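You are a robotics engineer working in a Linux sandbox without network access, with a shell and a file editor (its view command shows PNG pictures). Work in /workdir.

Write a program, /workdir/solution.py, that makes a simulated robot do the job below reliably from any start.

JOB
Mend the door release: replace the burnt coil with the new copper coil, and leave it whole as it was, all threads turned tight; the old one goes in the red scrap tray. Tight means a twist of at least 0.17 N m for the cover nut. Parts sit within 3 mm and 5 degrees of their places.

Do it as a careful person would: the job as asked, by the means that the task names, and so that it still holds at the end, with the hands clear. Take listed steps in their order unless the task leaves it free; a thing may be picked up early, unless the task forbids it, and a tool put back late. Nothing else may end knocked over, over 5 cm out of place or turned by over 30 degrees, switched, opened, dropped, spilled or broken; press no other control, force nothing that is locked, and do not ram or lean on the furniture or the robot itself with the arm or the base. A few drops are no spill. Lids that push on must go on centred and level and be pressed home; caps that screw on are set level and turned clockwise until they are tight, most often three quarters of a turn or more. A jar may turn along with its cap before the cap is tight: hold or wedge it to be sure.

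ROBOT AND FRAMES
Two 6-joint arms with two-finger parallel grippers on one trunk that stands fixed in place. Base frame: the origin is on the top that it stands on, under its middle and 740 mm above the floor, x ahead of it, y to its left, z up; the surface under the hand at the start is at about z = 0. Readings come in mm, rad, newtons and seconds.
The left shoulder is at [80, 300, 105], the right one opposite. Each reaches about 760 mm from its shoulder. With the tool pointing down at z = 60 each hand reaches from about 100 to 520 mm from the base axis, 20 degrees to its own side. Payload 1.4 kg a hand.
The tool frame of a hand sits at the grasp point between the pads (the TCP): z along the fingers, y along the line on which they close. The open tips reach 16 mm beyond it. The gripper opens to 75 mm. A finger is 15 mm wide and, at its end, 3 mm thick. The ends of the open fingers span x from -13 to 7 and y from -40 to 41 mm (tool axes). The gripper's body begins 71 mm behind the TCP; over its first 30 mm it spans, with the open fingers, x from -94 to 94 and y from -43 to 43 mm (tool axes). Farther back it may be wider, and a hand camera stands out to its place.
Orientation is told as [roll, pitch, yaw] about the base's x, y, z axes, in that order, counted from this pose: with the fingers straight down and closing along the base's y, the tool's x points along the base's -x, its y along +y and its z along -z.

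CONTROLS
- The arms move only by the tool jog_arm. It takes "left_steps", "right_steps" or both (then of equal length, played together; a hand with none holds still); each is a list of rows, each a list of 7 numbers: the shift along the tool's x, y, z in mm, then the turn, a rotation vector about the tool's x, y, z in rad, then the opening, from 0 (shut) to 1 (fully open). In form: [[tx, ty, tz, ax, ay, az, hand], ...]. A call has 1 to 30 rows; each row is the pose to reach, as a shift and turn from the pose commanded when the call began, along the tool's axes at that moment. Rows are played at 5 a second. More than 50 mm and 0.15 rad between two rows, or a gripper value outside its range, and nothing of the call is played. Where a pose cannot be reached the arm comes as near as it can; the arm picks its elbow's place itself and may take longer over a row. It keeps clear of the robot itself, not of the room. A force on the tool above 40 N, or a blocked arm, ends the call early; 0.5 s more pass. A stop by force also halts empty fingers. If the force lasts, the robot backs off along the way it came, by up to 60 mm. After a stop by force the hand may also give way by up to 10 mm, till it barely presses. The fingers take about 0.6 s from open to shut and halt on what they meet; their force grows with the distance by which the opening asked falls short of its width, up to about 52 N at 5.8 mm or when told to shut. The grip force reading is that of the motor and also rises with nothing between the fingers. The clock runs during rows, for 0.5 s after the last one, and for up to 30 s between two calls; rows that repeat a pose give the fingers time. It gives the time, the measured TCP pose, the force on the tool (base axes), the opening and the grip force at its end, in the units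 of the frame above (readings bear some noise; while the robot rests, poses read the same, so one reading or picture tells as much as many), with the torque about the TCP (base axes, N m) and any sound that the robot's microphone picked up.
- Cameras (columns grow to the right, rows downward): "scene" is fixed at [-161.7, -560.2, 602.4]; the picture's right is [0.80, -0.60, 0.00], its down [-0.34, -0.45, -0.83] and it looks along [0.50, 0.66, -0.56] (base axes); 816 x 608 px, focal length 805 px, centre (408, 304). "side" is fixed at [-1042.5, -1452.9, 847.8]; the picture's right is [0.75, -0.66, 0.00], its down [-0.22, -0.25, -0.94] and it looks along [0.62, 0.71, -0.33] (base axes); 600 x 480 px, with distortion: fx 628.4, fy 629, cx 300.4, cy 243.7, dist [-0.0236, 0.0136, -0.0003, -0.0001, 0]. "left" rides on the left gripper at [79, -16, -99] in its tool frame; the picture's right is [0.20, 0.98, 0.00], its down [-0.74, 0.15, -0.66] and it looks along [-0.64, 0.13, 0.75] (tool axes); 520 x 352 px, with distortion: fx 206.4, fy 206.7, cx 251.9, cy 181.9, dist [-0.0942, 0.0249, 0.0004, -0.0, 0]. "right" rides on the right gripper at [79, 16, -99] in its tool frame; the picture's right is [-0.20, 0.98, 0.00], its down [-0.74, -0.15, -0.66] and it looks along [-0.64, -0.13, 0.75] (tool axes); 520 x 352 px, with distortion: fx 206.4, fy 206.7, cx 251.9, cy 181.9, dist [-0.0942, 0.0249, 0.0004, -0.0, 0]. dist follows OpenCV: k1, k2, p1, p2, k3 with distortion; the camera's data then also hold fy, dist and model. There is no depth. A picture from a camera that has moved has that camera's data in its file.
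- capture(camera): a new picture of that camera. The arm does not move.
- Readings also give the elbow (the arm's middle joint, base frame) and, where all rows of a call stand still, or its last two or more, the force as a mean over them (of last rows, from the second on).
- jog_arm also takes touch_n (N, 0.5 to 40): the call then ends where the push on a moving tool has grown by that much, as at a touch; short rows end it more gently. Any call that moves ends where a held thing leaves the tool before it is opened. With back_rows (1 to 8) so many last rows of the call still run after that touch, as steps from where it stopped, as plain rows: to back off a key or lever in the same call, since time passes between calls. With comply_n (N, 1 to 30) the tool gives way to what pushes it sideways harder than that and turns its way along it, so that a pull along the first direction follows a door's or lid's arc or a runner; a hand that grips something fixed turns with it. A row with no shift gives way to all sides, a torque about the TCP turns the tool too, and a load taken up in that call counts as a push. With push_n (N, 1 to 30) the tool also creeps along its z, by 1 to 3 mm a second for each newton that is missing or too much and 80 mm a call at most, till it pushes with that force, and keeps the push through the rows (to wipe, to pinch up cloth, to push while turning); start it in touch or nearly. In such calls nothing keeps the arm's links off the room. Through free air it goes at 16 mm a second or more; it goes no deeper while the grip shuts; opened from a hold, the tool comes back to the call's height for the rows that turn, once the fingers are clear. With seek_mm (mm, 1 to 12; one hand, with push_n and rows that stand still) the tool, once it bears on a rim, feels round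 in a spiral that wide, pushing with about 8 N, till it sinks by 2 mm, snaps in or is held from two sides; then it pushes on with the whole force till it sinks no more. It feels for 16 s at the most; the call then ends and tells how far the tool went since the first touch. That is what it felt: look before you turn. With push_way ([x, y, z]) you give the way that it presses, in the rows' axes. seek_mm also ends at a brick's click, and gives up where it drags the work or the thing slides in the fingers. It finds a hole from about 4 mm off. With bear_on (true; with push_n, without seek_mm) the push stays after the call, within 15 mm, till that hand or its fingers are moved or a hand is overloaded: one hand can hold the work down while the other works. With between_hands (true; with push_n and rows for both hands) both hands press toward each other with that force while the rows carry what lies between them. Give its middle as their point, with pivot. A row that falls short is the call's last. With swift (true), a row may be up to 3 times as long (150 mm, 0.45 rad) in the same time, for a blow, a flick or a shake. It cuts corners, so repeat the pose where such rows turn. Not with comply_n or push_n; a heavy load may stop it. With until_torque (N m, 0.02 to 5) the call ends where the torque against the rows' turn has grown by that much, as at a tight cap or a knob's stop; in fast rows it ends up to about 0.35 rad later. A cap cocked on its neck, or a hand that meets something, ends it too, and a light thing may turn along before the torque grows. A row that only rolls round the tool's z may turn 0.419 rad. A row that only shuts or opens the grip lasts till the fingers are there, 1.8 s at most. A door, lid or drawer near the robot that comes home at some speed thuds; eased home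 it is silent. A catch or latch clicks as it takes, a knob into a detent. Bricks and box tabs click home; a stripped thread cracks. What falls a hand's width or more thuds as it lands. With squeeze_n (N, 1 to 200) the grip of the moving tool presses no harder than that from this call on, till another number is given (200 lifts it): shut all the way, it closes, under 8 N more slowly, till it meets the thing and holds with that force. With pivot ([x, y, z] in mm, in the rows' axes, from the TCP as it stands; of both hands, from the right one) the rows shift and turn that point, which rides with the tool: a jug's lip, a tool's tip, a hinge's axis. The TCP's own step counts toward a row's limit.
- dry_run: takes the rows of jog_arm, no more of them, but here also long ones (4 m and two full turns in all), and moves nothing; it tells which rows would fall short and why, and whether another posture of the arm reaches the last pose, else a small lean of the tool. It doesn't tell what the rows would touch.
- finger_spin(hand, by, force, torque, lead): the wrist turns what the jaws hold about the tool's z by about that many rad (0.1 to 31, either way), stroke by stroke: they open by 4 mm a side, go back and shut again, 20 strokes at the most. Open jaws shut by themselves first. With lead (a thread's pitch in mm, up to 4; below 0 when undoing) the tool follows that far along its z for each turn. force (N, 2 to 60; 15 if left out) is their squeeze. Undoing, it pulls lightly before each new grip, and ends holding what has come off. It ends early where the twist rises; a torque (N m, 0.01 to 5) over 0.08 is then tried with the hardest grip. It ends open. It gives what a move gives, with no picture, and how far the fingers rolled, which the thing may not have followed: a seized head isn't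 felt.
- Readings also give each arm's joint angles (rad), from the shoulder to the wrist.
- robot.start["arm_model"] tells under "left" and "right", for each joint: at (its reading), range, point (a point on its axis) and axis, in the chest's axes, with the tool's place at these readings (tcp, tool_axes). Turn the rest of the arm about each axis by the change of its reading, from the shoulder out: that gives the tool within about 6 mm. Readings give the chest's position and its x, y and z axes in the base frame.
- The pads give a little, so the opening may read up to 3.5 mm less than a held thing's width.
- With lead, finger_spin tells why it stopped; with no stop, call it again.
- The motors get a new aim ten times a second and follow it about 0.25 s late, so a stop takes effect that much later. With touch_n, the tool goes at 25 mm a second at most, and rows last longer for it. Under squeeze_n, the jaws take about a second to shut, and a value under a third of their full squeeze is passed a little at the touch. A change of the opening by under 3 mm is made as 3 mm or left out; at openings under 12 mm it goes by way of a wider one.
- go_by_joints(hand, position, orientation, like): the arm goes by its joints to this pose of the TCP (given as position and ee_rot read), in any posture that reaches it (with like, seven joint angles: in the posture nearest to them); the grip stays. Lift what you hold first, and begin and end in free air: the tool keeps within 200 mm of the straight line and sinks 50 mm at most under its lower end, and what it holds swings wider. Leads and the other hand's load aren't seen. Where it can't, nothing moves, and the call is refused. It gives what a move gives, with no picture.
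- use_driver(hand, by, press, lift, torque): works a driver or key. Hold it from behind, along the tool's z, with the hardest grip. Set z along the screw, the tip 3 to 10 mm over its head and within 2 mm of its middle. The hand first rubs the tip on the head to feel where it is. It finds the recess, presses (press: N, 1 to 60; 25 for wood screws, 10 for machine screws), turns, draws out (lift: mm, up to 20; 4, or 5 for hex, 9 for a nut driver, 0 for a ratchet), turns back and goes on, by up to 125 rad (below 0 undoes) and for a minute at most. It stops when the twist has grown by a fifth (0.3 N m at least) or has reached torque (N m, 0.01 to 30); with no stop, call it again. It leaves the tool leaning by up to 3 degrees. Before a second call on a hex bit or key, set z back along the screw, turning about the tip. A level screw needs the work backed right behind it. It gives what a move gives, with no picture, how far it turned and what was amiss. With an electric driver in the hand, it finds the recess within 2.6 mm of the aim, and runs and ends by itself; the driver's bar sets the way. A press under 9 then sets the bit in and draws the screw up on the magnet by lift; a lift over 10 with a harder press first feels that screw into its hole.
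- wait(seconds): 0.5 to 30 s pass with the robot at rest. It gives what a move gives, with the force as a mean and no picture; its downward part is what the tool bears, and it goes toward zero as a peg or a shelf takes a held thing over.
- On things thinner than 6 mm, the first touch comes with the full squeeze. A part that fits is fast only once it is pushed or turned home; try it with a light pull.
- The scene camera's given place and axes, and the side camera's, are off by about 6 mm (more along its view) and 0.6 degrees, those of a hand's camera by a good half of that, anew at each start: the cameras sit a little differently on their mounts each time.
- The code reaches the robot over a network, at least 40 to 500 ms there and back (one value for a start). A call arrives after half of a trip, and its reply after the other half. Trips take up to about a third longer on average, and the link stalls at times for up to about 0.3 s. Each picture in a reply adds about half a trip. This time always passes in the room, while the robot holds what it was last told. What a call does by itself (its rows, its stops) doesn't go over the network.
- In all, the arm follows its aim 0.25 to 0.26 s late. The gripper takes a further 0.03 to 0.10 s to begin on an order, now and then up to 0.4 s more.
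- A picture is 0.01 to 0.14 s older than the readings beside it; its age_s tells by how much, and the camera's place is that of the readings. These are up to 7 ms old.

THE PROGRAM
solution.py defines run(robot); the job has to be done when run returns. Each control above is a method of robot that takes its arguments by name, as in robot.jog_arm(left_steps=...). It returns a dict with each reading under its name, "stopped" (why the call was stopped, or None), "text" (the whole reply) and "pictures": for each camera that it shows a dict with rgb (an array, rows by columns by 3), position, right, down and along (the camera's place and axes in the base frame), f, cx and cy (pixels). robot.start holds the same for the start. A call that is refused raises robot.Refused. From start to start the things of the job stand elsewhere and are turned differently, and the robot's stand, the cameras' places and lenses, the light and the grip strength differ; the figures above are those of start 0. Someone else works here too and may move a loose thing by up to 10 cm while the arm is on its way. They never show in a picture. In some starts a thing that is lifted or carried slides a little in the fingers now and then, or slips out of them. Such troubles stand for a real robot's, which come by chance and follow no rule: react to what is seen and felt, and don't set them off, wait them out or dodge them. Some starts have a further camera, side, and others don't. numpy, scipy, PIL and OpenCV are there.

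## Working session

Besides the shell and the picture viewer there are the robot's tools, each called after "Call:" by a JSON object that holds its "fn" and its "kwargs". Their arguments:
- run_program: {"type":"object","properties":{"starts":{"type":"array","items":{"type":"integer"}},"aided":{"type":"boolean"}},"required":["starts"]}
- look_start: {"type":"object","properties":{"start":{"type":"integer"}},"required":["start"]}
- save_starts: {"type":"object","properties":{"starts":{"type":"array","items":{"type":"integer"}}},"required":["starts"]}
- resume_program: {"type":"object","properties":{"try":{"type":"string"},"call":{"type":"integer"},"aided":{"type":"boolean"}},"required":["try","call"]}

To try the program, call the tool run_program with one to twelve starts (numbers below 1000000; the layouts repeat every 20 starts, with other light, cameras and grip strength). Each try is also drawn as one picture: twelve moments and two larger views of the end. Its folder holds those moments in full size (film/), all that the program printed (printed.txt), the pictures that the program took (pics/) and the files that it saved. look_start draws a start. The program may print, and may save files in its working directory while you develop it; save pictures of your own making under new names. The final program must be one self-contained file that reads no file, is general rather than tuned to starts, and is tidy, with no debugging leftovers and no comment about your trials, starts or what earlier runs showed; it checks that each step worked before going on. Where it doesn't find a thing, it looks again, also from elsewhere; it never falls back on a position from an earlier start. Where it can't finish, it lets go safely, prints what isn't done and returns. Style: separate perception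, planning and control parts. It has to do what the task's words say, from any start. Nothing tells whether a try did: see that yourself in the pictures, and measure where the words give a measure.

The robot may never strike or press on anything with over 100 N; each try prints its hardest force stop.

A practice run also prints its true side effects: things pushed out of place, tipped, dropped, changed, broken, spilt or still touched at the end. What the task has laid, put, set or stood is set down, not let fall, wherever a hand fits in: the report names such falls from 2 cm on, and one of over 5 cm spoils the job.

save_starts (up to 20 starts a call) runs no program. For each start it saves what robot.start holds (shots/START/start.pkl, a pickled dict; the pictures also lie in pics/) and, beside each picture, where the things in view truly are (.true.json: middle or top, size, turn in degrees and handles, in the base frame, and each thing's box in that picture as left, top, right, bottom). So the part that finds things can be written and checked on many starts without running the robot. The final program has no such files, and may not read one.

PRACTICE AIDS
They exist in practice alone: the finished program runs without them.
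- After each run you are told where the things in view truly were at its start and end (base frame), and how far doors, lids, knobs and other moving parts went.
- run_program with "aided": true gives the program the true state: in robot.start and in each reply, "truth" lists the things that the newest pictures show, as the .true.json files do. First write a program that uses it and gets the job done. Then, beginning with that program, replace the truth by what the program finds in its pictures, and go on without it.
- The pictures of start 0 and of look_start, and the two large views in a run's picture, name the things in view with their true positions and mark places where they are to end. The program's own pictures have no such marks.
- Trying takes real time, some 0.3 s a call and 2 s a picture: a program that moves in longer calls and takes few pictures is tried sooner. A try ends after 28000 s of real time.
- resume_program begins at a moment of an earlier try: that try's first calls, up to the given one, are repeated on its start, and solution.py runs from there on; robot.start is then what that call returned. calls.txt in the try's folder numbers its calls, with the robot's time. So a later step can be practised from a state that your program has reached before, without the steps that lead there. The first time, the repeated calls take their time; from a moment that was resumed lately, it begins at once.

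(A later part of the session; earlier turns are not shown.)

View /workdir/dev/a.png

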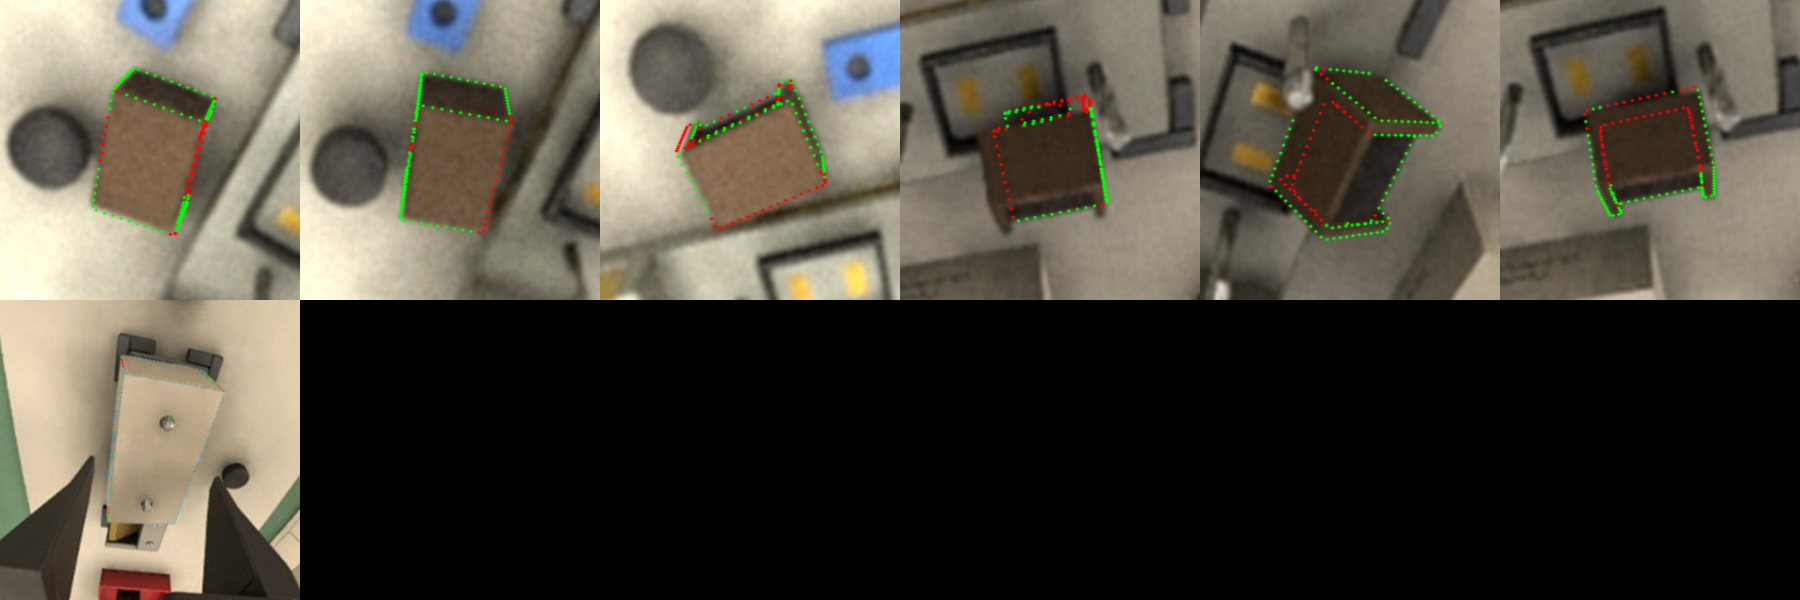

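```bash
cd /workdir; ls; ls dev | head -100; wc -l src/*; cat solution.py; cat dev/wrap.py
```

```text
build.sh
dev
pics
runs
shots
solution.py
src
start0
D.pkl
D2.pkl
D3.pkl
F.pkl
__pycache__
a.png
armdev.py
b.png
ba.py
c.png
core.py
core024.py
dev2.py
dims.pkl
dims.py
ed.py
geo1.pkl
geo2.pkl
inc.sh
ins.py
kin.py
kin1.pkl
loc.py
mk.py
model.py
mont.py
prs.py
raw.py
reach.py
sheet.py
sheet0.png
sheet1.png
show.py
src_024
t1.py
t10.py
t11.py
t12.py
t13.py
t14.py
t15.py
t16.py
t2.py
t3.py
t30.py
t4.py
t40.py
t41.py
t42.py
t43.py
t44.py
t45.py
t46.py
t5.py
t6.py
t7.py
t8.py
t9.py
tr.sh
trk.py
ts.sh
tt.py
vis.py
wrap.py
  117 src/1_geometry.py
  287 src/2_things.py
  559 src/3_perception.py
  319 src/4_planning.py
  181 src/5_control.py
  438 src/6_job.py
 1901 total
import sys; sys.path.insert(0,'/workdir/dev')
import wrap
def run(robot):
    k=int(abs(sum(robot.start['right_position']))*10)
    wrap.run(robot,drop=0.3,bias=2.5*(k%2))
import sys,os,pickle,copy,time,traceback
sys.path.insert(0,'/workdir/dev')
import importlib, numpy as np, cv2
core=importlib.import_module(os.environ.get('CORE','core'))
np.set_printoptions(precision=2,suppress=True,linewidth=220)
KEY=['nutA','nutB','cover','bar','burnt','coil','tray']
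TN={'cover nut':'nut','release cover':'cover','copper coil':'coil','burnt coil':'burnt','red scrap tray':'tray'}
class S: n=0; out=None; truth=None; origin=None; looks=0; job=None; t=0
def say(*a):
    if S.out: print('[%d]'%S.n,*a,file=S.out,flush=True)
def f(v,k=1): return '('+' '.join('%.*f'%(k,x) for x in v)+')'
def pf(T):
    y=core.heading(T); l=core.rotation_vector(core.rotation([0,0,-y])@T[:3,:3])
    return f(T[:3,3])+f(np.degrees([l[0],l[1],y]))
class Proxy:
    def __init__(s,r): s.r=r; s.start=r.start; s.Refused=r.Refused; s.note(r.start)
    def note(s,d):
        if 'truth' in d:
            S.truth=[t for t in d['truth'] if 'centre' in t and 'size' in t]
            for t in S.truth:
                if t['name']=='repair board' and S.origin is None: S.origin=np.array([t['centre'][0]-20,t['centre'][1]+10,0])
    def __getattr__(s,name):
        def call(**kw):
            S.n+=1
            try: d=getattr(s.r,name)(**kw)
            except s.Refused as e: S.n-=1; say('REFUSED',name,e); raise
            s.note(d)
            if name=='capture': S.shot=d['pictures'][kw['camera']]
            else:
                side='left' if 'left_steps' in kw or kw.get('hand')=='left' else 'right'
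                extra=[l for l in d['text'].split('\n') if not l.startswith(('left_','right_','chest','time_s','left joints','right joints','stops so far'))]
                rows=kw.get(side+'_steps',[]); S.t=d.get('time_s')
                say('   ',name,side,len(rows),{k:v for k,v in kw.items() if not k.endswith('steps')} or '','t',S.t,'w',d.get(side+'_grip_width'),'F',d.get(side+'_contact_force'),'Mz',d.get(side+'_ft_torque',[0]*3)[2],extra or '')
            return d
        return call
def states(w): return [(p.place,None if p.pose is None else p.pose.copy(),p.cov,p.drift) for p in w.parts]
def truth_of(key,est):
    if not S.truth or S.origin is None: return None
    c=[t for t in S.truth if TN.get(t['name'],'bar' if ('bar' in t['name'] or 'retain' in t['name']) else None)==key.rstrip('AB')]
    if not c: return None
    return min(c,key=lambda t:np.linalg.norm(np.array(t['centre'])-S.origin-est))
def mid(p,T): return core.transform(T,[0,0,{'cover nut':8,'retainer bar':5}.get(p.name,p.extent[2]/2)])
def install():
    E=core.Eye; obs=E.observe
    def observe(s,picture,q,opening,world):
        snap=dict(eye=copy.deepcopy(s),states=states(world),q=q,opening=opening,shot={k:v for k,v in S.shot.items() if k!='rgb'},png=cv2.imencode('.png',S.shot['rgb'])[1],truth=S.truth,origin=S.origin)
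        pickle.dump(snap,open('look_%04d.pkl'%S.n,'wb')); before=s.hand(q); t0=time.time(); S.looks+=1
        L=obs(s,picture,q,opening,world)
        if L is None: say('LOOK FAILED',pf(before)); return L
        H=s.hand(q); txt=''
        for k,p in zip(KEY,world.parts):
            if p in L and L[p].sought>3:
                txt+=' %s:%.2f/%d'%(k,L[p].quality,L[p].sought)
                T=H@p.pose if p.place=='held' else p.pose; t=truth_of(k,mid(p,T))
                if p.place=='held': txt+='HELD'+pf(p.pose)+'at'+pf(T)
                if t:
                    e=mid(p,T)-(np.array(t['centre'])-S.origin)
                    if np.abs(e).max()>1.3 or p.place=='held': txt+='err'+f(e)+('tilt%s'%t['tilt'] if t['tilt'] else '')
        say('look',pf(H),'jump',f(H[:3,3]-before[:3,3]),'bench:%.2f/%d'%(L['bench'].quality,L['bench'].sought)+txt,'%.1fs'%(time.time()-t0))
        return L
    E.observe=observe
    def traced(cls,name):
        fn=getattr(cls,name)
        def g(*a,**k):
            def nm(x):
                if isinstance(x,core.Part): return KEY[S.job.world.parts.index(x)]
                if isinstance(x,core.Arm): return x.side
                if isinstance(x,core.Sighting): return 'ev%.0f q%.2f '%(x.evidence,x.quality)+f(x.pose[:3,3])+'up'+f(x.pose[2,:3],2)
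                if isinstance(x,np.ndarray) and x.shape==(4,4): return pf(x)
                if isinstance(x,(float,int,bool,np.bool_)): return '%.2f'%x
                if isinstance(x,tuple): return '<'+' '.join(nm(y) for y in x)+'>'
                return ''
            say('>',name,*[nm(x) for x in a])
            try: r=fn(*a,**k)
            except (core.Setback,core.Unfinished) as e: say('<',name,'RAISED',e); raise
            if r is not None: say('<',name,nm(r))
            return r
        setattr(cls,name,staticmethod(g) if isinstance(cls,type) and isinstance(cls.__dict__[name],staticmethod) else g)
    rec=core.Job.recover
    def recover(s):
        checkpoint(s,S.step,'ck_r%04d.pkl'%S.n); return rec(s)
    core.Job.recover=recover
    for n in 'survey spot find seek_fallen travel settle pick park put_down insert turn_nut comes_away start_nut recover rest'.split():
        if hasattr(core.Job,n): traced(core.Job,n)
    for n in 'plan_pick plan_parking plan_turning locate locate_upright'.split(): traced(core,n)
    tr=core.Arm._track
    def track(s,path,*a,**k):
        q0=s.q.copy(); r=tr(s,path,*a,**k); P=np.array([q0]+list(path)); run=[]
        for j in range(6):
            d=np.diff(P[:,j])[::-1]; d=d[np.abs(d)>1e-4]
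            if not len(d): run.append(0); continue
            n=np.argmax(np.r_[np.sign(d)!=np.sign(d[0]),True]); run.append(d[:n].sum())
        cmd=s.chain.solve(s.command,s.q,slack=.1); e=s.eye.hand(s.q)[:3,3]-s.eye.hand(path[-1])[:3,3]
        say('    track',s.side,'run',f(np.array(run)*1e3,0),'err',f((s.q-path[-1])*1e3,0),'lag',f((cmd-s.q)*1e3,0),'mm',f(e))
        pickle.dump((S.n,s.side,P,s.q.copy(),cmd,bool(s.held),s.jaws),open('track.pkl','ab'))
        return r
    core.Arm._track=track
    traced(core.Arm,'press'); traced(core.Arm,'approach'); traced(core.Arm,'rub'); traced(E,'calibrate')
def inject(p_drop,bias,seed):
    """deliberate drops during carries, and a bias at insertion"""
    rng=np.random.default_rng(seed); fol=core.Arm.follow; S.drops={}
    def follow(s,frames,jaws=None):
        if s.held and len(frames)>5 and S.in_travel:
            key=(S.step,); P=np.array([s.pose[:3,3]]+[x[:3,3] for x in frames]); d=np.cumsum(np.linalg.norm(np.diff(P,axis=0),axis=1))
            if d[-1]>50 and S.drops.get(key,0)<1 and rng.random()<p_drop:
                S.drops[key]=1; k=int(np.searchsorted(d,rng.uniform(.1,1)*d[-1])); path=s._joint_path(frames[:k+3]); k=min(k,len(path)-1)
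                say('INJECT drop',s.held.name,'at',pf(frames[k]@s.held.pose)); w=min(s.opening+14,75)
                path=path+[path[-1]]*2; j=[0]*k+[w]*3+[0]*9
                s._track(path,s.lead,0,j[:len(path)+2]); s.set_jaws(0); raise core.Setback('injected')
        return fol(s,frames,jaws)
    core.Arm.follow=follow; tr=core.Job.travel
    def travel(*a,**k):
        S.in_travel=True
        try: return tr(*a,**k)
        finally: S.in_travel=False
    core.Job.travel=travel; S.in_travel=False
    if bias:
        st=core.Job.settle
        def settle(s,arm,part,goal,points,tol):
            if part.holder and S.drops.get(('b',S.step)) is None:
                S.drops[('b',S.step)]=1; a=rng.uniform(0,6.28); D=core.level(bias*np.cos(a),bias*np.sin(a)); say('INJECT bias',f(D[:2,3]))
                return st(s,arm,part,lambda:D@goal(),points,tol)
            return st(s,arm,part,goal,points,tol)
        core.Job.settle=settle
def checkpoint(job,i,name=None):
    r=job.robot; job.robot=None
    for a in job.arms: a.robot=None
    pickle.dump((job,S.n,S.origin),open(name or 'ck_%02d.pkl'%i,'wb')); say('RECOVER step' if name else 'CHECKPOINT step',i,'call',S.n)
    job.robot=r
    for a in job.arms: a.robot=r
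def load(path):
    job,n,o=pickle.load(open(path,'rb')); w=core.World(); job.world.bench=w.bench
    for p,q in zip(job.world.parts,w.parts):
        for k,v in q.__dict__.items():
            if k not in ('pose','cov','drift','place','holder') and (k in ('solids','grip','hover','catch','extent','squeeze','rests','outline','middle') or not hasattr(p,k)): setattr(p,k,v)
    return job,n,o
def run(robot,resume=None,first=0,upto=99,after=None,drop=0,bias=0,at=None):
    S.out=open('trace.txt','w'); say('WALL',time.strftime('%H:%M:%S')); install(); robot=Proxy(robot); inject(drop,bias,int(abs(sum(robot.start['left_position']))*1000)+first); t0=time.time()
    if resume:
        job,S.n,S.origin=load('/workdir/runs/%s/ck_%s.pkl'%(resume,'r%04d'%at if at else '%02d'%first)); job.robot=robot
        for a in job.arms: a.robot=robot
    else: job=core.Job(robot)
    S.job=job; steps=job.steps(); ok=True
    try:
        for i,(name,step,subject) in enumerate(steps):
            if i<first: continue
            checkpoint(job,i)
            if i>=upto: break
            say('STEP',i,name); S.step=i
            try:
                if at and i==first:
                    first_try=[1]; real=step
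                    def step(x):
                        if first_try: first_try.pop(); raise core.Setback('resumed')
                        return real(x)
                job.persist(step,subject)
            except (core.Unfinished,robot.Refused) as e:
                print('STOPPED at step',i,name,e); ok=False; break
        if after: after(job,robot)
        if upto==99 or not ok: job.withdraw()
    except Exception:
        traceback.print_exc(); ok=False; say(traceback.format_exc())
    for a in job.arms: say(a.side,'offset',f(a.eye.offset*1e3,0),'bench',pf(a.eye.bench),'origin',S.origin,'lead',f(a.lead[0]*1e3,0),f(a.lead[1]*1e3,0))
    say('WALL',time.strftime('%H:%M:%S')); print('OK' if ok else 'FAILED','calls',S.n,'looks',S.looks,'t',S.t,'real %.0f'%(time.time()-t0))
def replay(path):
    s=pickle.load(open(path,'rb')); w=core.World()
    for p,st in zip(w.parts,s['states']): p.place,p.pose,p.cov,p.drift=st
    shot=dict(s['shot'],rgb=cv2.imdecode(s['png'],1)); S.truth,S.origin=s['truth'],s['origin']
    return s['eye'],core.Picture(shot),s['q'],s['opening'],w
def draw(pic,layers,k=2,crop=None,gain=1.2):
    im=cv2.resize((pic.rgb*gain).clip(0,255).astype(np.uint8)[:,:,::-1],None,fx=k,fy=k,interpolation=cv2.INTER_CUBIC)
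    for l in layers:
        e=l.edges
        if e is None or not len(e): continue
        uv=pic.pixels(core.transform(l.pose,e.points)); o,st=e.match(pic,2); m=o-((uv-e.pixels)*e.across).sum(1)[:,None]; ok=(st*(np.abs(m)<1)).max(1)
        for p,g,pale in zip(uv,ok,e.pale):
            cv2.circle(im,tuple(int(v) for v in np.round(((p+.5)*k-.5)*16)),14,((255,200,0) if pale else (0,255,0)) if g>.3 else (0,0,255),-1,cv2.LINE_AA,4)
    return im if crop is None else im[crop[1]*k:crop[3]*k,crop[0]*k:crop[2]*k]
```

```bash
cd /workdir; cat src/1_geometry.py src/2_things.py src/3_perception.py
```

```text
"""Mend the door release: take it apart, swap the burnt coil for the new one, put it together.

Lengths are in mm, angles in rad, and poses are 4 x 4 matrices in these frames:
  bench: on the table under the middle of the release's cover, z up, the latch housing at -y;
  part:  at the middle of a part's underside, z up, x along its length;
  hand:  at the grasp point, z up the fingers, x away from the camera, the jaws closing along y.

The arms' readings are degrees off, so each hand is guided by its own camera: the edges of models
of the things are fitted to its pictures, which tells where the hand and the things truly are.
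"""
import copy
import itertools

import cv2
import numpy as np


class Setback(Exception):
    """A step went wrong in a way that another attempt may mend."""


class Unfinished(Exception):
    """The job cannot go on."""


# ------------------------------------------------------------------------------------------------
# Geometry
# ------------------------------------------------------------------------------------------------

TOOL_SIGNS = np.array([-1.0, 1.0, -1.0])  # The tool's axes in the hand frame.


def rotation(vector):
    return cv2.Rodrigues(np.array(vector, float))[0]


def rotation_vector(axes):
    return cv2.Rodrigues(np.array(axes, float))[0].ravel()


def nearest_rotation(axes):
    u, _, v = np.linalg.svd(axes)
    return u @ v


def pose(position, axes):
    result = np.eye(4)
    result[:3, :3], result[:3, 3] = axes, position
    return result


def level(x=0.0, y=0.0, z=0.0, yaw=0.0):
    return pose([x, y, z], rotation([0, 0, yaw]))


def raised(frame, height):
    return level(z=height) @ frame


def inverse(frame):
    return pose(-frame[:3, :3].T @ frame[:3, 3], frame[:3, :3].T)


def transform(frame, points):
    return np.asarray(points) @ frame[:3, :3].T + frame[:3, 3]


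def twist(motion):
    """The pose given by a shift and a rotation vector."""
    return pose(motion[:3], rotation(motion[3:]))


def untwist(frame):
    return np.r_[frame[:3, 3], rotation_vector(frame[:3, :3])]


def adjoint(frame):
    """Carries a small twist from the axes of `frame` to those it is given in."""
    axes = frame[:3, :3]
    return np.block([[axes, np.cross(frame[:3, 3], axes.T).T], [np.zeros((3, 3)), axes]])


def heading(frame):
    return np.arctan2(frame[1, 0] - frame[0, 1], frame[0, 0] + frame[1, 1])


def tilt(frame):
    return np.arccos(np.clip(frame[2, 2], -1, 1))


def wrap(angle):
    return (angle + np.pi) % (2 * np.pi) - np.pi


def variance(*deviations):
    return np.diag(np.square(np.array(deviations, float)))


def in_axes(frame, covariance):
    """The covariance of a twist, told along the axes of `frame`."""
    turn = np.kron(np.eye(2), frame[:3, :3].T)
    return turn @ covariance @ turn.T


def matrix_root(covariance):
    values, vectors = np.linalg.eigh(covariance)
    return vectors * np.sqrt(np.maximum(values, 0))


def grid(xs, ys):
    return np.array(list(itertools.product(xs, ys)), float)


def spaced(low, high, step):
    return np.linspace(low, high, int(np.ceil((high - low) / step)) + 1)


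# ------------------------------------------------------------------------------------------------
# Models of the things
# ------------------------------------------------------------------------------------------------

GREEN, BOARD, CREAM, WHITE = (98, 130, 106), (200, 195, 180), (205, 196, 172), (215, 208, 195)
SLATE, STEEL, BLACK, BROWN = (68, 69, 72), (140, 140, 132), (52, 50, 50), (90, 66, 50)
GOLD, COPPER, BLUE, RED = (215, 160, 50), (178, 88, 36), (64, 102, 176), (166, 52, 50)

BOARD_TOP, BOARD_X, BOARD_Y = 8.0, (-115.0, 153.8), (-360.0, 339.2)
TRAY_FLOOR = 4.0
STUD_Y, STUD_TOP, PITCH = 32.0, 72.0, 1.0
LENGTHWISE = -np.pi / 2
UPRIGHT, ON_SIDE, ON_END, UPSIDE_DOWN = (0, 0, 0), (np.pi / 2, 0, 0), (0, np.pi / 2, 0), (np.pi, 0, 0)


class Solid:
    """A convex body between a lower and an upper outline, with points along its edges.

    `trust` weighs its edges in a fit; below zero, it also voids the edges that border on it.
    """

    def __init__(self, lower, upper, z0, z1, colour, frame=None, smooth=False, step=2.5, trust=1.0):
        frame = np.eye(4) if frame is None else frame
        count = len(lower)
        low = np.c_[np.array(lower, float), np.full(count, z0)]
        high = np.c_[np.array(upper, float), np.full(count, z1)]
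        sides = np.cross(np.roll(low, -1, 0) - low, high - low)
        sides /= np.linalg.norm(sides, axis=1)[:, None]
        self.normals = np.vstack([sides, [0, 0, 1], [0, 0, -1]]) @ frame[:3, :3].T
        self.offsets = np.r_[(sides * low).sum(1), z1, -z0] + self.normals @ frame[:3, 3]
        low, high = transform(frame, low), transform(frame, high)
        self.corners = np.vstack([low, high])
        self.middle = self.corners.mean(0)
        self.radius = np.linalg.norm(self.corners - self.middle, axis=1).max()
        self.colour, self.trust = np.array(colour, float), trust

        rows = []
        for i in range(count if trust > 0 else 0):
            following = (i + 1) % count
            for a, b, other_face, rounded in ((high[i], high[following], count, False),
                                              (low[i], low[following], count + 1, False),
                                              (low[i], high[i], (i - 1) % count, smooth)):
                length = np.linalg.norm(b - a)
                n = max(1, round(length / step))
                rows += [np.r_[a + (b - a) * (k + 0.5) / n, (b - a) / n, i, other_face, rounded]
                         for k in range(n)]
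        rows = np.reshape(rows, (-1, 9))
        self.points, self.strides = rows[:, :3], rows[:, 3:6]
        self.faces, self.rounded = rows[:, 6:8].astype(int), rows[:, 8] > 0

    def moved(self, frame):
        other = copy.copy(self)
        other.normals, other.strides = self.normals @ frame[:3, :3].T, self.strides @ frame[:3, :3].T
        other.offsets = self.offsets + other.normals @ frame[:3, 3]
        other.points, other.corners, other.middle = (
            transform(frame, points) for points in (self.points, self.corners, self.middle))
        return other

    def edges_facing(self, eye):
        front = (self.normals @ eye > self.offsets)[self.faces]
        return np.where(self.rounded, front[:, 0] ^ front[:, 1], front[:, 0] | front[:, 1])

    def hit(self, eye, rays):
        """The distance along each ray to the solid, and the face that it meets."""
        slope = rays @ self.normals.T
        reach = (self.offsets - self.normals @ eye) / np.where(slope == 0, 1e-12, slope)
        entering = np.where(slope < 0, reach, -np.inf)
        near, far = entering.max(1), np.where(slope >= 0, reach, np.inf).min(1)
        return np.where((near < far) & (near > 0), near, np.inf), entering.argmax(1)


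def rectangle(xs, ys):
    (x0, x1), (y0, y1) = sorted(xs), sorted(ys)
    return [[x0, y0], [x1, y0], [x1, y1], [x0, y1]]


def box(xs, ys, zs, colour, **options):
    return Solid(rectangle(xs, ys), rectangle(xs, ys), *zs, colour, **options)


def cylinder(x, y, radius, zs, colour, sides=24, **options):
    angles = np.arange(sides) * 2 * np.pi / sides
    radius *= 2 / (1 + np.cos(np.pi / sides))
    outline = np.c_[x + radius * np.cos(angles), y + radius * np.sin(angles)]
    return Solid(outline, outline, *zs, colour, smooth=True, **options)


def bench_solids():
    """The mat, the board, the jig and the release's body in it."""
    solids = [box((-175, 180), (-420, 400), (-5, 0), GREEN, trust=0),
              box(BOARD_X, BOARD_Y, (0, BOARD_TOP), BOARD, step=6, trust=0.7),
              box((-26.9, 26.9), (-115, 55.3), (8, 20), STEEL, trust=0.6),
              box((-26.8, 5.8), (-115.3, -107), (20, 47.4), STEEL, trust=0.6),
              box((-26.8, 5.8), (-63.8, -56.3), (20, 47.4), STEEL, trust=0.6),
              box((5.8, 26.9), (-115.3, -56.2), (20, 47), STEEL, trust=0.6),
              box((-25, 5.8), (-107, -63.8), (20, 44), GOLD, trust=-1)]
    for s in (-1, 1):
        solids += [box((27.3 * s, 35.6 * s), (-123.9, -94.1), (8, 15), SLATE),
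                   box((27.3 * s, 35.6 * s), (33.8, 63.8), (8, 15), SLATE),
                   box((11.2 * s, 27.3 * s), (-123.9, -115.5), (8, 15), SLATE),
                   box((11.2 * s, 27.3 * s), (55.5, 63.8), (8, 15), SLATE),
                   box((13.6 * s, 16.55 * s), (-21.55, 21.55), (20, 27), BLACK),
                   box((-13.6, 13.6), (18.6 * s, 21.55 * s), (20, 27), BLACK),
                   box((-6, 6), (7 * s, 13 * s), (20, 20.1), GOLD, step=1.5),
                   cylinder(0, STUD_Y * s, 3, (20, STUD_TOP), STEEL, sides=10, trust=-1)]
    return solids


def board_rim():
    """A screen over the board's outline, which would pass for the edge of a pale part."""
    strips = [((x - 7, x + 7), BOARD_Y) for x in BOARD_X] + [(BOARD_X, (y - 9, y + 9)) for y in BOARD_Y]
    return [box(xs, ys, (0, BOARD_TOP + 0.1), BOARD, trust=-1) for xs, ys in strips]


def holes(radius, top):
    return [cylinder(s * STUD_Y, 0, radius, (top - 1, top + 0.02), (25, 25, 30), sides=16)
            for s in (-1, 1)]


def nut_solids():
    """A cover nut's head, the crown on it, the collar under it and the bore in that."""
    return [cylinder(0, 0, 11.8, (5.3, 14.5), BLACK), cylinder(0, 0, 8, (14.5, 16), BLACK, trust=0),
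            cylinder(0, 0, 7.4, (0, 5.3), BLACK),
            cylinder(0, 0, 3, (-0.02, 1), (8, 8, 8), sides=16, trust=2)]


def coil_solids(winding, bobbin):
    along_x = pose([0, 0, 14.2], rotation([0, np.pi / 2, 0]))
    return [cylinder(0, 0, 12.9, (-14.2, 14.2), winding, frame=along_x),
            box((-14.2, 14.2), (-12.9, 12.9), (0, 2), bobbin),
            *(box((14.2 * s, 18.15 * s), (-12.9, 12.9), (0, 27), bobbin) for s in (-1, 1))]


def tray_solids():
    solids = [box((-53, 53), (-48, 48), (0, TRAY_FLOOR), RED, trust=0)]
    for s in (-1, 1):
        solids += [box((-55, 55), (48 * s, 50 * s), (0, 26.5), RED, step=4),
                   box((53 * s, 55 * s), (-48, 48), (0, 26.5), RED, step=4)]
    return solids


# Sections of a finger from its tip up: height, extent along x, inner and outer face along y.
FINGER = np.array([[-16.0, -4.8, 5.4, 0.25, 2.32],
                   [-11.1, -6.3, 9.6, -0.05, 3.03],
                   [5.5, -5.5, 24.2, 0.38, 5.37],
                   [45.0, -7.2, 58.8, 2.71, 19.28]])


def gripper_solids(opening, swell=0.0, trust=1.0):
    solids = [box((-40, 94), (-90, 90), (66, 110), BLACK, trust=-1)]
    for s in (-1, 1):
        sections = [rectangle((x0 - swell, x1 + swell),
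                              (s * (opening / 2 + inner - swell), s * (opening / 2 + outer + swell)))
                    for _, x0, x1, inner, outer in FINGER]
        for i, share in enumerate((1, 1, 0.5)):
            solids.append(Solid(sections[i], sections[i + 1], FINGER[i, 0] - swell,
                                FINGER[i + 1, 0], BLACK, step=1.5, trust=trust * share))
        solids.append(box((-10, 80), (s * (opening / 2 - 1), s * (opening / 2 + 30)), (40, 75),
                          BLACK, trust=-1))
    return solids


class Part:
    """A loose thing: its shape, how to handle it, and where it is believed to be.

    `rests` are the ways it can lie, `grip` is the height of the grasp point, and `catch` how far
    above its seat it stands when it misses the studs or the pocket. `pose` is in the bench frame,
    or in the hand frame while `holder` has it.
    """

    def __init__(self, name, solids, rests=(UPRIGHT,), grip=0.0, squeeze=28, seat=None, catch=0.0,
                 hover=None, turns=(0.0,), is_round=False):
        self.name, self.solids, self.rests = name, solids, rests
        self.grip, self.squeeze = grip, squeeze
        self.seat, self.catch, self.turns, self.is_round = seat, catch, turns, is_round
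        self.hover = catch + 3.5 if hover is None else hover
        self.extent = np.ptp(np.vstack([solid.corners for solid in solids]), axis=0)
        self.middle = np.array([0, 0, self.extent[2] / 2])
        footprint = grid(*(spaced(-half, half, 9) for half in self.extent[:2] / 2))
        self.outline = np.vstack([np.c_[footprint, np.full(len(footprint), height)]
                                  for height in (0, self.extent[2])])
        self.shroud = box(*np.transpose(self.middle + np.outer([-1, 1], self.extent / 2 + 3)), BLACK,
                          trust=-1)
        self.pose, self.cov, self.drift = None, None, None
        self.place, self.holder, self.failed_grips = 'unknown', None, []

    @property
    def centre(self):
        return transform(self.pose, self.middle)

    def width(self, grip):
        """Its width between the jaws of a hand at `grip` in its own frame."""
        return self.extent[np.abs(grip[:3, 1]).argmax()]

    def attitudes(self, rests):
        """Its poses, at all headings, when it rests at the origin in one of these ways."""
        frames = []
        for rest in rests:
            axes = rotation(rest)
            spans, flat = np.abs(axes) @ self.extent, abs(axes[2, 2]) > 0.5
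            yaws = spaced(0, np.pi if flat else 2 * np.pi, 12 / np.hypot(*spans[:2]))[1:]
            frames += [level(z=spans[2] / 2, yaw=yaw) @ pose(-axes @ self.middle, axes)
                       for yaw in ([0.0] if flat and self.is_round else yaws)]
        return frames

    def looseness(self, frame, flat):
        """The covariance of its points being a mm off `frame`: any way, or only sliding if `flat`."""
        spans, free = np.abs(frame[:3, :3]) @ self.extent, float(not flat)
        turns = np.array([free, free, 1]) / (np.sqrt(spans @ spans - spans ** 2) / 2)
        into = adjoint(pose(self.middle, frame[:3, :3].T))
        return into @ variance(1, 1, free, *turns) @ into.T

    def squared(self, frame, way):
        """A pose of it, turned about its middle till its nearest face is square to `way`."""
        if self.is_round:
            frame = frame @ level(yaw=np.arctan2(-way @ frame[:3, 0], way @ frame[:3, 1]))
        face = max([*frame[:3, :3].T, *-frame[:3, :3].T], key=lambda normal: normal @ way)
        axis = np.cross(face, way)
        axes = rotation(axis / np.sinc(np.arccos(min(face @ way, 1)) / np.pi)) @ frame[:3, :3]
        return pose(transform(frame, self.middle) - axes @ self.middle, axes)

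    def resting(self, frame, floor):
        """The pose nearest to `frame` in which it lies flat at the height `floor`."""
        frame = self.squared(frame, np.array([0.0, 0, 1]))
        return raised(frame, floor - transform(frame, self.outline)[:, 2].min())

    def same_way_round(self, frame):
        """A pose of it or the one half a turn round that looks alike, whichever is nearer its last."""
        last = frame if self.pose is None else self.pose
        return frame if last[:3, 0] @ frame[:3, 0] >= 0 else frame @ level(yaw=np.pi)

    def believe(self, place, frame, cov, drift, holder=None):
        """Sets where it is, how well that is known, and how much that loosens between looks."""
< truncated lines 351-676 >
...root @ fitted[6 * i:6 * i + 6, 6 * i:6 * i + 6] @ root.T for i, root in enumerate(roots)]
    for layer, cov in zip(layers, covs[1:]):
        layer.fitted_cov = cov
    return roots[0] @ state[0], covs[0]


class View:
    """A picture in which a thing made of `solids` is sought; the first of them is its core.

    `ground` is the frame of its poses in the camera's, and `screens` are the layers of all else.
    """

    SHIFTS = np.c_[grid(*[np.arange(-21, 22, 3.0)] * 2), np.zeros(225)]

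    def __init__(self, picture, ground, solids, screens):
        self.picture, self.ground, self.solids, self.screens = picture, ground, solids, screens
        self.up, self.tones, body = ground[:3, 2], picture.tones(), solids[0]
        self.core = body.middle + 0.6 * (body.corners[::1 + len(body.corners) // 12] - body.middle)
        self.pixels = grid(*(np.arange(1, size, 2) for size in picture.size))
        self.rays = picture.rays(self.pixels)
        self.depth, colours, trust, _ = cast(screens, self.rays, self.up)
        self.unexplained = self.misfit(self.pixels, colours) * (trust >= 0)

    def misfit(self, pixels, colours):
        """From 0 to 1, how unlike these colours the picture is at these pixels."""
        index = np.clip(np.rint(pixels), 0, self.picture.size - 1).astype(int)
        wanted = np.log((colours + 8) / np.add(BOARD, 8))
        error = self.tones[index[..., 1], index[..., 0]] - wanted
        hue, vividness = (np.linalg.norm(logs - logs.mean(-1, keepdims=True), axis=-1)
                          for logs in (error, wanted))
        excess = np.maximum(np.abs(error.mean(-1)) / 0.7, hue / (0.22 + 0.35 * vividness))
        return np.clip((excess - 0.6) / 0.8, 0, 1)

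    def likely_shifts(self, frame):
        """The shifts of the thing from `frame` at which the picture has the colours of its core."""
        points = transform(self.ground, transform(frame, self.core) + self.SHIFTS[:, None])
        shown = self.picture.shows(points)
        if not shown.any():
            return self.SHIFTS[:0]
        rays = points[len(points) // 2]
        rays = rays / np.linalg.norm(rays, axis=1)[:, None]
        colours = cast([Layer(self.solids, self.ground @ frame)], rays, self.up)[1]
        alike = shown & (self.misfit(self.picture.pixels(points), colours) < 0.5)
        return self.SHIFTS[alike.mean(1) > 0.4]

    def gain(self, frame):
        """How much better the picture's colours are explained with the thing at `frame`.

        Its pale faces count little, as a shadow on the board looks the same.
        """
        seen = transform(self.ground @ frame, np.vstack([solid.corners for solid in self.solids]))
        seen /= np.linalg.norm(seen, axis=1)[:, None]
        toward = seen.mean(0)
        near = np.flatnonzero(self.rays @ toward > (seen @ toward).min())
        depth, colours, _, _ = cast([Layer(self.solids, self.ground @ frame)], self.rays[near], self.up)
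        front = depth < self.depth[near]
        near, colours = near[front], colours[front]
        gains = self.unexplained[near] - self.misfit(self.pixels[near], colours)
        return gains @ np.where(colours.min(1) > 80, 0.02, 0.2)

    def sweep(self, places, attitudes, count):
        """The best poses, by edges and colours, in one of `attitudes` near one of `places`."""
        results = []
        for place, attitude in itertools.product(places, attitudes):
            frame = level(*place) @ attitude
            shifts = self.likely_shifts(frame)
            if not len(shifts):
                continue
            layer = Layer(self.solids, self.ground @ frame)
            edges = Edges(self.picture, layer, [layer] + self.screens, self.up)
            if edges.weight.sum() < 5:
                continue
            thin = slice(None, None, 1 + len(edges) // 120)
            points = transform(self.ground, transform(frame, edges.points[thin]) + shifts[:, None])
            score = edges.score(self.picture, self.picture.pixels(points), 1.5, thin)
            evidence = (score.max() - 0.35 * edges.weight[thin].sum()) * thin.step
            frame = level(*shifts[score.argmax()]) @ frame
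            results.append((evidence + self.gain(frame), frame))
        return [frame for _, frame in sorted(results, key=lambda result: -result[0])[:count]]

    def fit(self, frame, cov):
        """Fits the thing near `frame`. Returns its pose and its layer."""
        layer = Layer(self.solids, self.ground @ frame, cov)
        align(self.picture, [layer], self.up, screens=self.screens)
        return frame @ twist(layer.offset), layer


class Sighting:
    """A part fitted to some views from a guess, lying `flat` or propped up, and how well it fits."""

    def __init__(self, views, part, guess, flat, doubts=(2.2,)):
        looseness = part.looseness(guess, flat)
        for doubt in doubts:
            cov = looseness * doubt ** 2
            for view in views:
                guess, layer = view.fit(guess, cov)
                cov = 3 * layer.fitted_cov + 0.5 * looseness
        frames, layers = zip(*(view.fit(guess, 0.6 * looseness) for view in views))
        gain = sum(view.gain(frame) for view, frame in zip(views, frames))
        self.pose, self.flat = frames[0], flat
        self.evidence = gain + sum(layer.found - 0.4 * layer.sought for layer in layers)
        self.quality = np.mean([layer.quality for layer in layers])
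        self.rank = self.evidence - 0.1 * abs(self.evidence) * (not flat)
        self.sure = self.quality > SURE_FIT and self.evidence > 10


def best_of(sightings):
    return max(sightings, key=lambda sighting: sighting.rank, default=None)


def locate_upright(view, part, places):
    """The best sighting of a part that stands on its foot near one of `places`, or None."""
    return best_of(Sighting([view], part, frame, True)
                   for frame in view.sweep(places, part.attitudes([UPRIGHT]), 4))


def locate(views, part, places, terrain, guesses=()):
    """The best sighting of a part that has fallen near one of `places`, or None.

    It lies flat on one of its faces, unless the `terrain` has something there to prop it up.
    """
    def propped(frame):
        return terrain.tops(transform(frame, part.outline), 3).max() > BOARD_TOP

    def flat(frame):
        floor = max(0, terrain.tops(transform(frame, [part.middle]), 0).max())
        return Sighting(views, part, part.resting(frame, floor), True)

    guesses = list(guesses)
    for rest, spots in itertools.product(part.rests, (places, terrain.perches(places))):
        guesses += views[0].sweep(spots, part.attitudes([rest]), 3)
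    sightings = [flat(frame) for frame in guesses]
    sightings += [Sighting(views, part, frame, False, (5, 2.5)) for frame in guesses if propped(frame)]
    for number, sample in enumerate(SAMPLES[:30] if sightings else ()):
        leaders = sorted(sightings, key=lambda sighting: -sighting.rank)[:3]
        frame = leaders[number % len(leaders)].pose
        frame = frame @ twist(4 * matrix_root(part.looseness(frame, False)) @ sample)
        free = propped(frame) and number % 4
        sightings.append(Sighting(views, part, frame, False, (4, 2.2)) if free else flat(frame))
    return best_of(sighting for sighting in sightings if sighting.flat or propped(sighting.pose))


class Eye:
    """A hand's camera, and a Kalman filter on where that hand truly is.

    Its state is the steady error of each joint's reading, the play that changes as the joints
    move, and the error of the bench's pose in the robot's frame.
    """

    OFFSET = variance(0.012, 0.015, 0.02, 0.04, 0.04, 0.04)
    PLAY = variance(0.004, 0.004, 0.004, 0.005, 0.005, 0.005)
    BENCH = variance(15, 15, 2, 0.002, 0.002, 0.06)
    FIT = variance(0.15, 0.15, 0.15, 0.001, 0.001, 0.001)

    def __init__(self, chain, mount, q):
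        self.chain, self.mount, self.last_q = chain, mount, q
        self.forget_bench()

    def forget_bench(self):
        self.bench, self.bench_found = np.eye(4), False
        self.offset, self.play = np.zeros(6), np.zeros(6)
        self.cov = np.kron(np.diag([1, 0, 0]), self.OFFSET) + np.kron(np.diag([0, 1, 0]), self.PLAY)
        self.cov[12:, 12:] = self.BENCH

    def hand(self, q):
        """The hand's true pose on the bench at these joint readings."""
        return inverse(self.bench) @ self.chain.forward(q + self.offset + self.play)[0]

    def calibrate(self, picture, opening):
        """Finds the camera's place on the hand from the outline of the open fingers."""
        hand = inverse(self.mount)
        fingers = Layer(gripper_solids(opening), hand, rides=False)
        backdrop = [box((-900, 900), (-900, 900), (-61, -60), (255, 255, 255), trust=0),
                    box((199, 200), (-900, 900), (-900, 900), (255, 255, 255), trust=0)]
        align(picture, [fingers], hand[:3, 2], variance(3, 3, 3, 0.003, 0.003, 0.003),
              [Layer(backdrop, hand)])
        if fingers.quality > GOOD_FIT:
            self.mount = inverse(fingers.pose)
        return fingers.quality > GOOD_FIT

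    def find_bench(self, picture, q, opening, world):
        """Finds the release with no earlier knowledge of where it stands."""
        ground = inverse(self.hand(q) @ self.mount)
        table = Layer([box((-900, 900), (-900, 900), (0, BOARD_TOP), BOARD, trust=0)], ground)
        release = [solid.moved(part.pose) for part in world.standing() if part.place == 'mounted'
                   for solid in part.solids] + world.bench[2:]
        view = View(picture, ground, release, [table, self._gripper(opening)])
        places = np.c_[grid(np.arange(160, 470, 42), np.arange(-252, 260, 42)), np.zeros(104)]
        trials = []
        for bench in view.sweep(places, [level(yaw=yaw) for yaw in spaced(-0.28, 0.28, 0.07)], 5):
            self.bench = bench
            found, sought = self._support(self._fit(picture, q, opening, world, 1.0)[0])
            trials.append((found / (sought + 10), bench))
        support, self.bench = max(trials, key=lambda trial: trial[0], default=(0.0, self.bench))
        self.bench_found = support > GOOD_FIT and self.observe(picture, q, opening, world) is not None
        if not self.bench_found:
            self.forget_bench()
        return self.bench_found

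    def observe(self, picture, q, opening, world):
        """Updates the hand and the parts in view. Returns the layer of each part, or None."""
        kept = 0.8 * np.exp(-np.abs(q - self.last_q) / 0.3)
        decay = np.r_[np.ones(6), kept, np.ones(6)]
        self.play, self.cov = self.play * kept, self.cov * np.outer(decay, decay)
        self.cov[6:12, 6:12] += self.PLAY * (1 - kept ** 2)
        self.cov[:6, :6] += np.diag(4e-6 * np.abs(q - self.last_q) + 1e-8)
        self.last_q = q
        for doubt in (1.0, 3.0):
            layers, camera, cov = self._fit(picture, q, opening, world, doubt)
            found, sought = self._support(layers)
            if found >= GOOD_FIT * (sought - 10):
                break
        else:
            return None
        self.cov[6:12, 6:12] += self.PLAY * (doubt ** 2 - 1)
        self._absorb(q, layers['bench'].pose, cov + self.FIT)
        for part in world.held():
            layers[part] = self._recheck_held(picture, part, layers, opening)
        for part in world.standing() + world.held():
            if layers[part].quality > GOOD_FIT:
                part.pose = part.pose @ twist(layers[part].offset)
                part.cov = layers[part].fitted_cov
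        return layers

    def view(self, picture, q, opening, world, part):
        """Makes ready to seek a part in a picture that has been observed."""
        ground = inverse(self.hand(q) @ self.mount)
        screens = [layer for other, layer in self._layers(ground, world).items() if other is not part]
        screens += [Layer([twin.shroud], ground @ twin.pose)
                    for twin in world.standing(part) if twin.name == part.name]
        screens += [Layer(board_rim(), ground), self._gripper(opening)]
        return View(picture, ground, part.solids, screens)

    def _gripper(self, opening):
        return Layer(gripper_solids(opening, swell=1.2, trust=-1), inverse(self.mount), rides=True)

    def _layers(self, ground, world):
        layers = {'bench': Layer(world.bench, ground)}
        for part in world.standing():
            layers[part] = Layer(part.solids, ground @ part.pose, part.cov + part.drift)
        for part in world.held():
            layers[part] = Layer(part.solids, inverse(self.mount) @ part.pose, part.cov + part.drift,
                                 rides=True)
        return layers

    def _fit(self, picture, q, opening, world, doubt):
        layers = self._layers(inverse(self.hand(q) @ self.mount), world)
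        cov = self.cov.copy()
        cov[6:12, 6:12] += self.PLAY * (doubt ** 2 - 1)
        effect = self._effect(q)
        return (layers, *align(picture, list(layers.values()), layers['bench'].pose[:3, 2],
                               effect @ cov @ effect.T, [self._gripper(opening)]))

    @staticmethod
    def _support(layers):
        """The edges found and sought on the standing things, but for loose ones that have gone."""
        fixed = [layer for part, layer in layers.items() if part == 'bench'
                 or part.place == 'mounted' or (not layer.rides and layer.quality > GOOD_FIT)]
        return sum(layer.found for layer in fixed), sum(layer.sought for layer in fixed)

    def _recheck_held(self, picture, part, layers, opening):
        """Fits a held part again as if it had slid, and keeps that fit if it is clearly better."""
        steady = layers[part]
        slid = Layer(part.solids, steady.expected, in_axes(part.pose, SLIDE), rides=True)
        screens = [layer for layer in layers.values() if layer is not steady]
        align(picture, [slid], layers['bench'].pose[:3, 2],
              screens=screens + [self._gripper(opening)])
        return slid if slid.quality > steady.quality + 0.12 else steady

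    def _effect(self, q):
        """How the state's errors twist the scene in the camera's frame."""
        hand, jacobian = self.chain.forward(q + self.offset + self.play)
        local = np.kron(np.eye(2), hand[:3, :3].T) @ jacobian
        joints = -adjoint(inverse(self.mount)) @ local
        return np.hstack([joints, joints, adjoint(inverse(hand @ self.mount) @ self.bench)])

    def _absorb(self, q, ground, cov):
        """Moves the state so that the bench lies at `ground` in the camera's frame."""
        effect = self._effect(q)
        expected = effect @ self.cov @ effect.T
        gain = self.cov @ effect.T @ np.linalg.inv(expected)
        for _ in range(3):
            change = gain @ untwist(ground @ self.hand(q) @ self.mount)
            self.offset, self.play = self.offset + change[:6], self.play + change[6:12]
            self.bench = self.bench @ twist(change[12:])
        self.cov = self.cov - gain @ (expected - cov) @ gain.T
```

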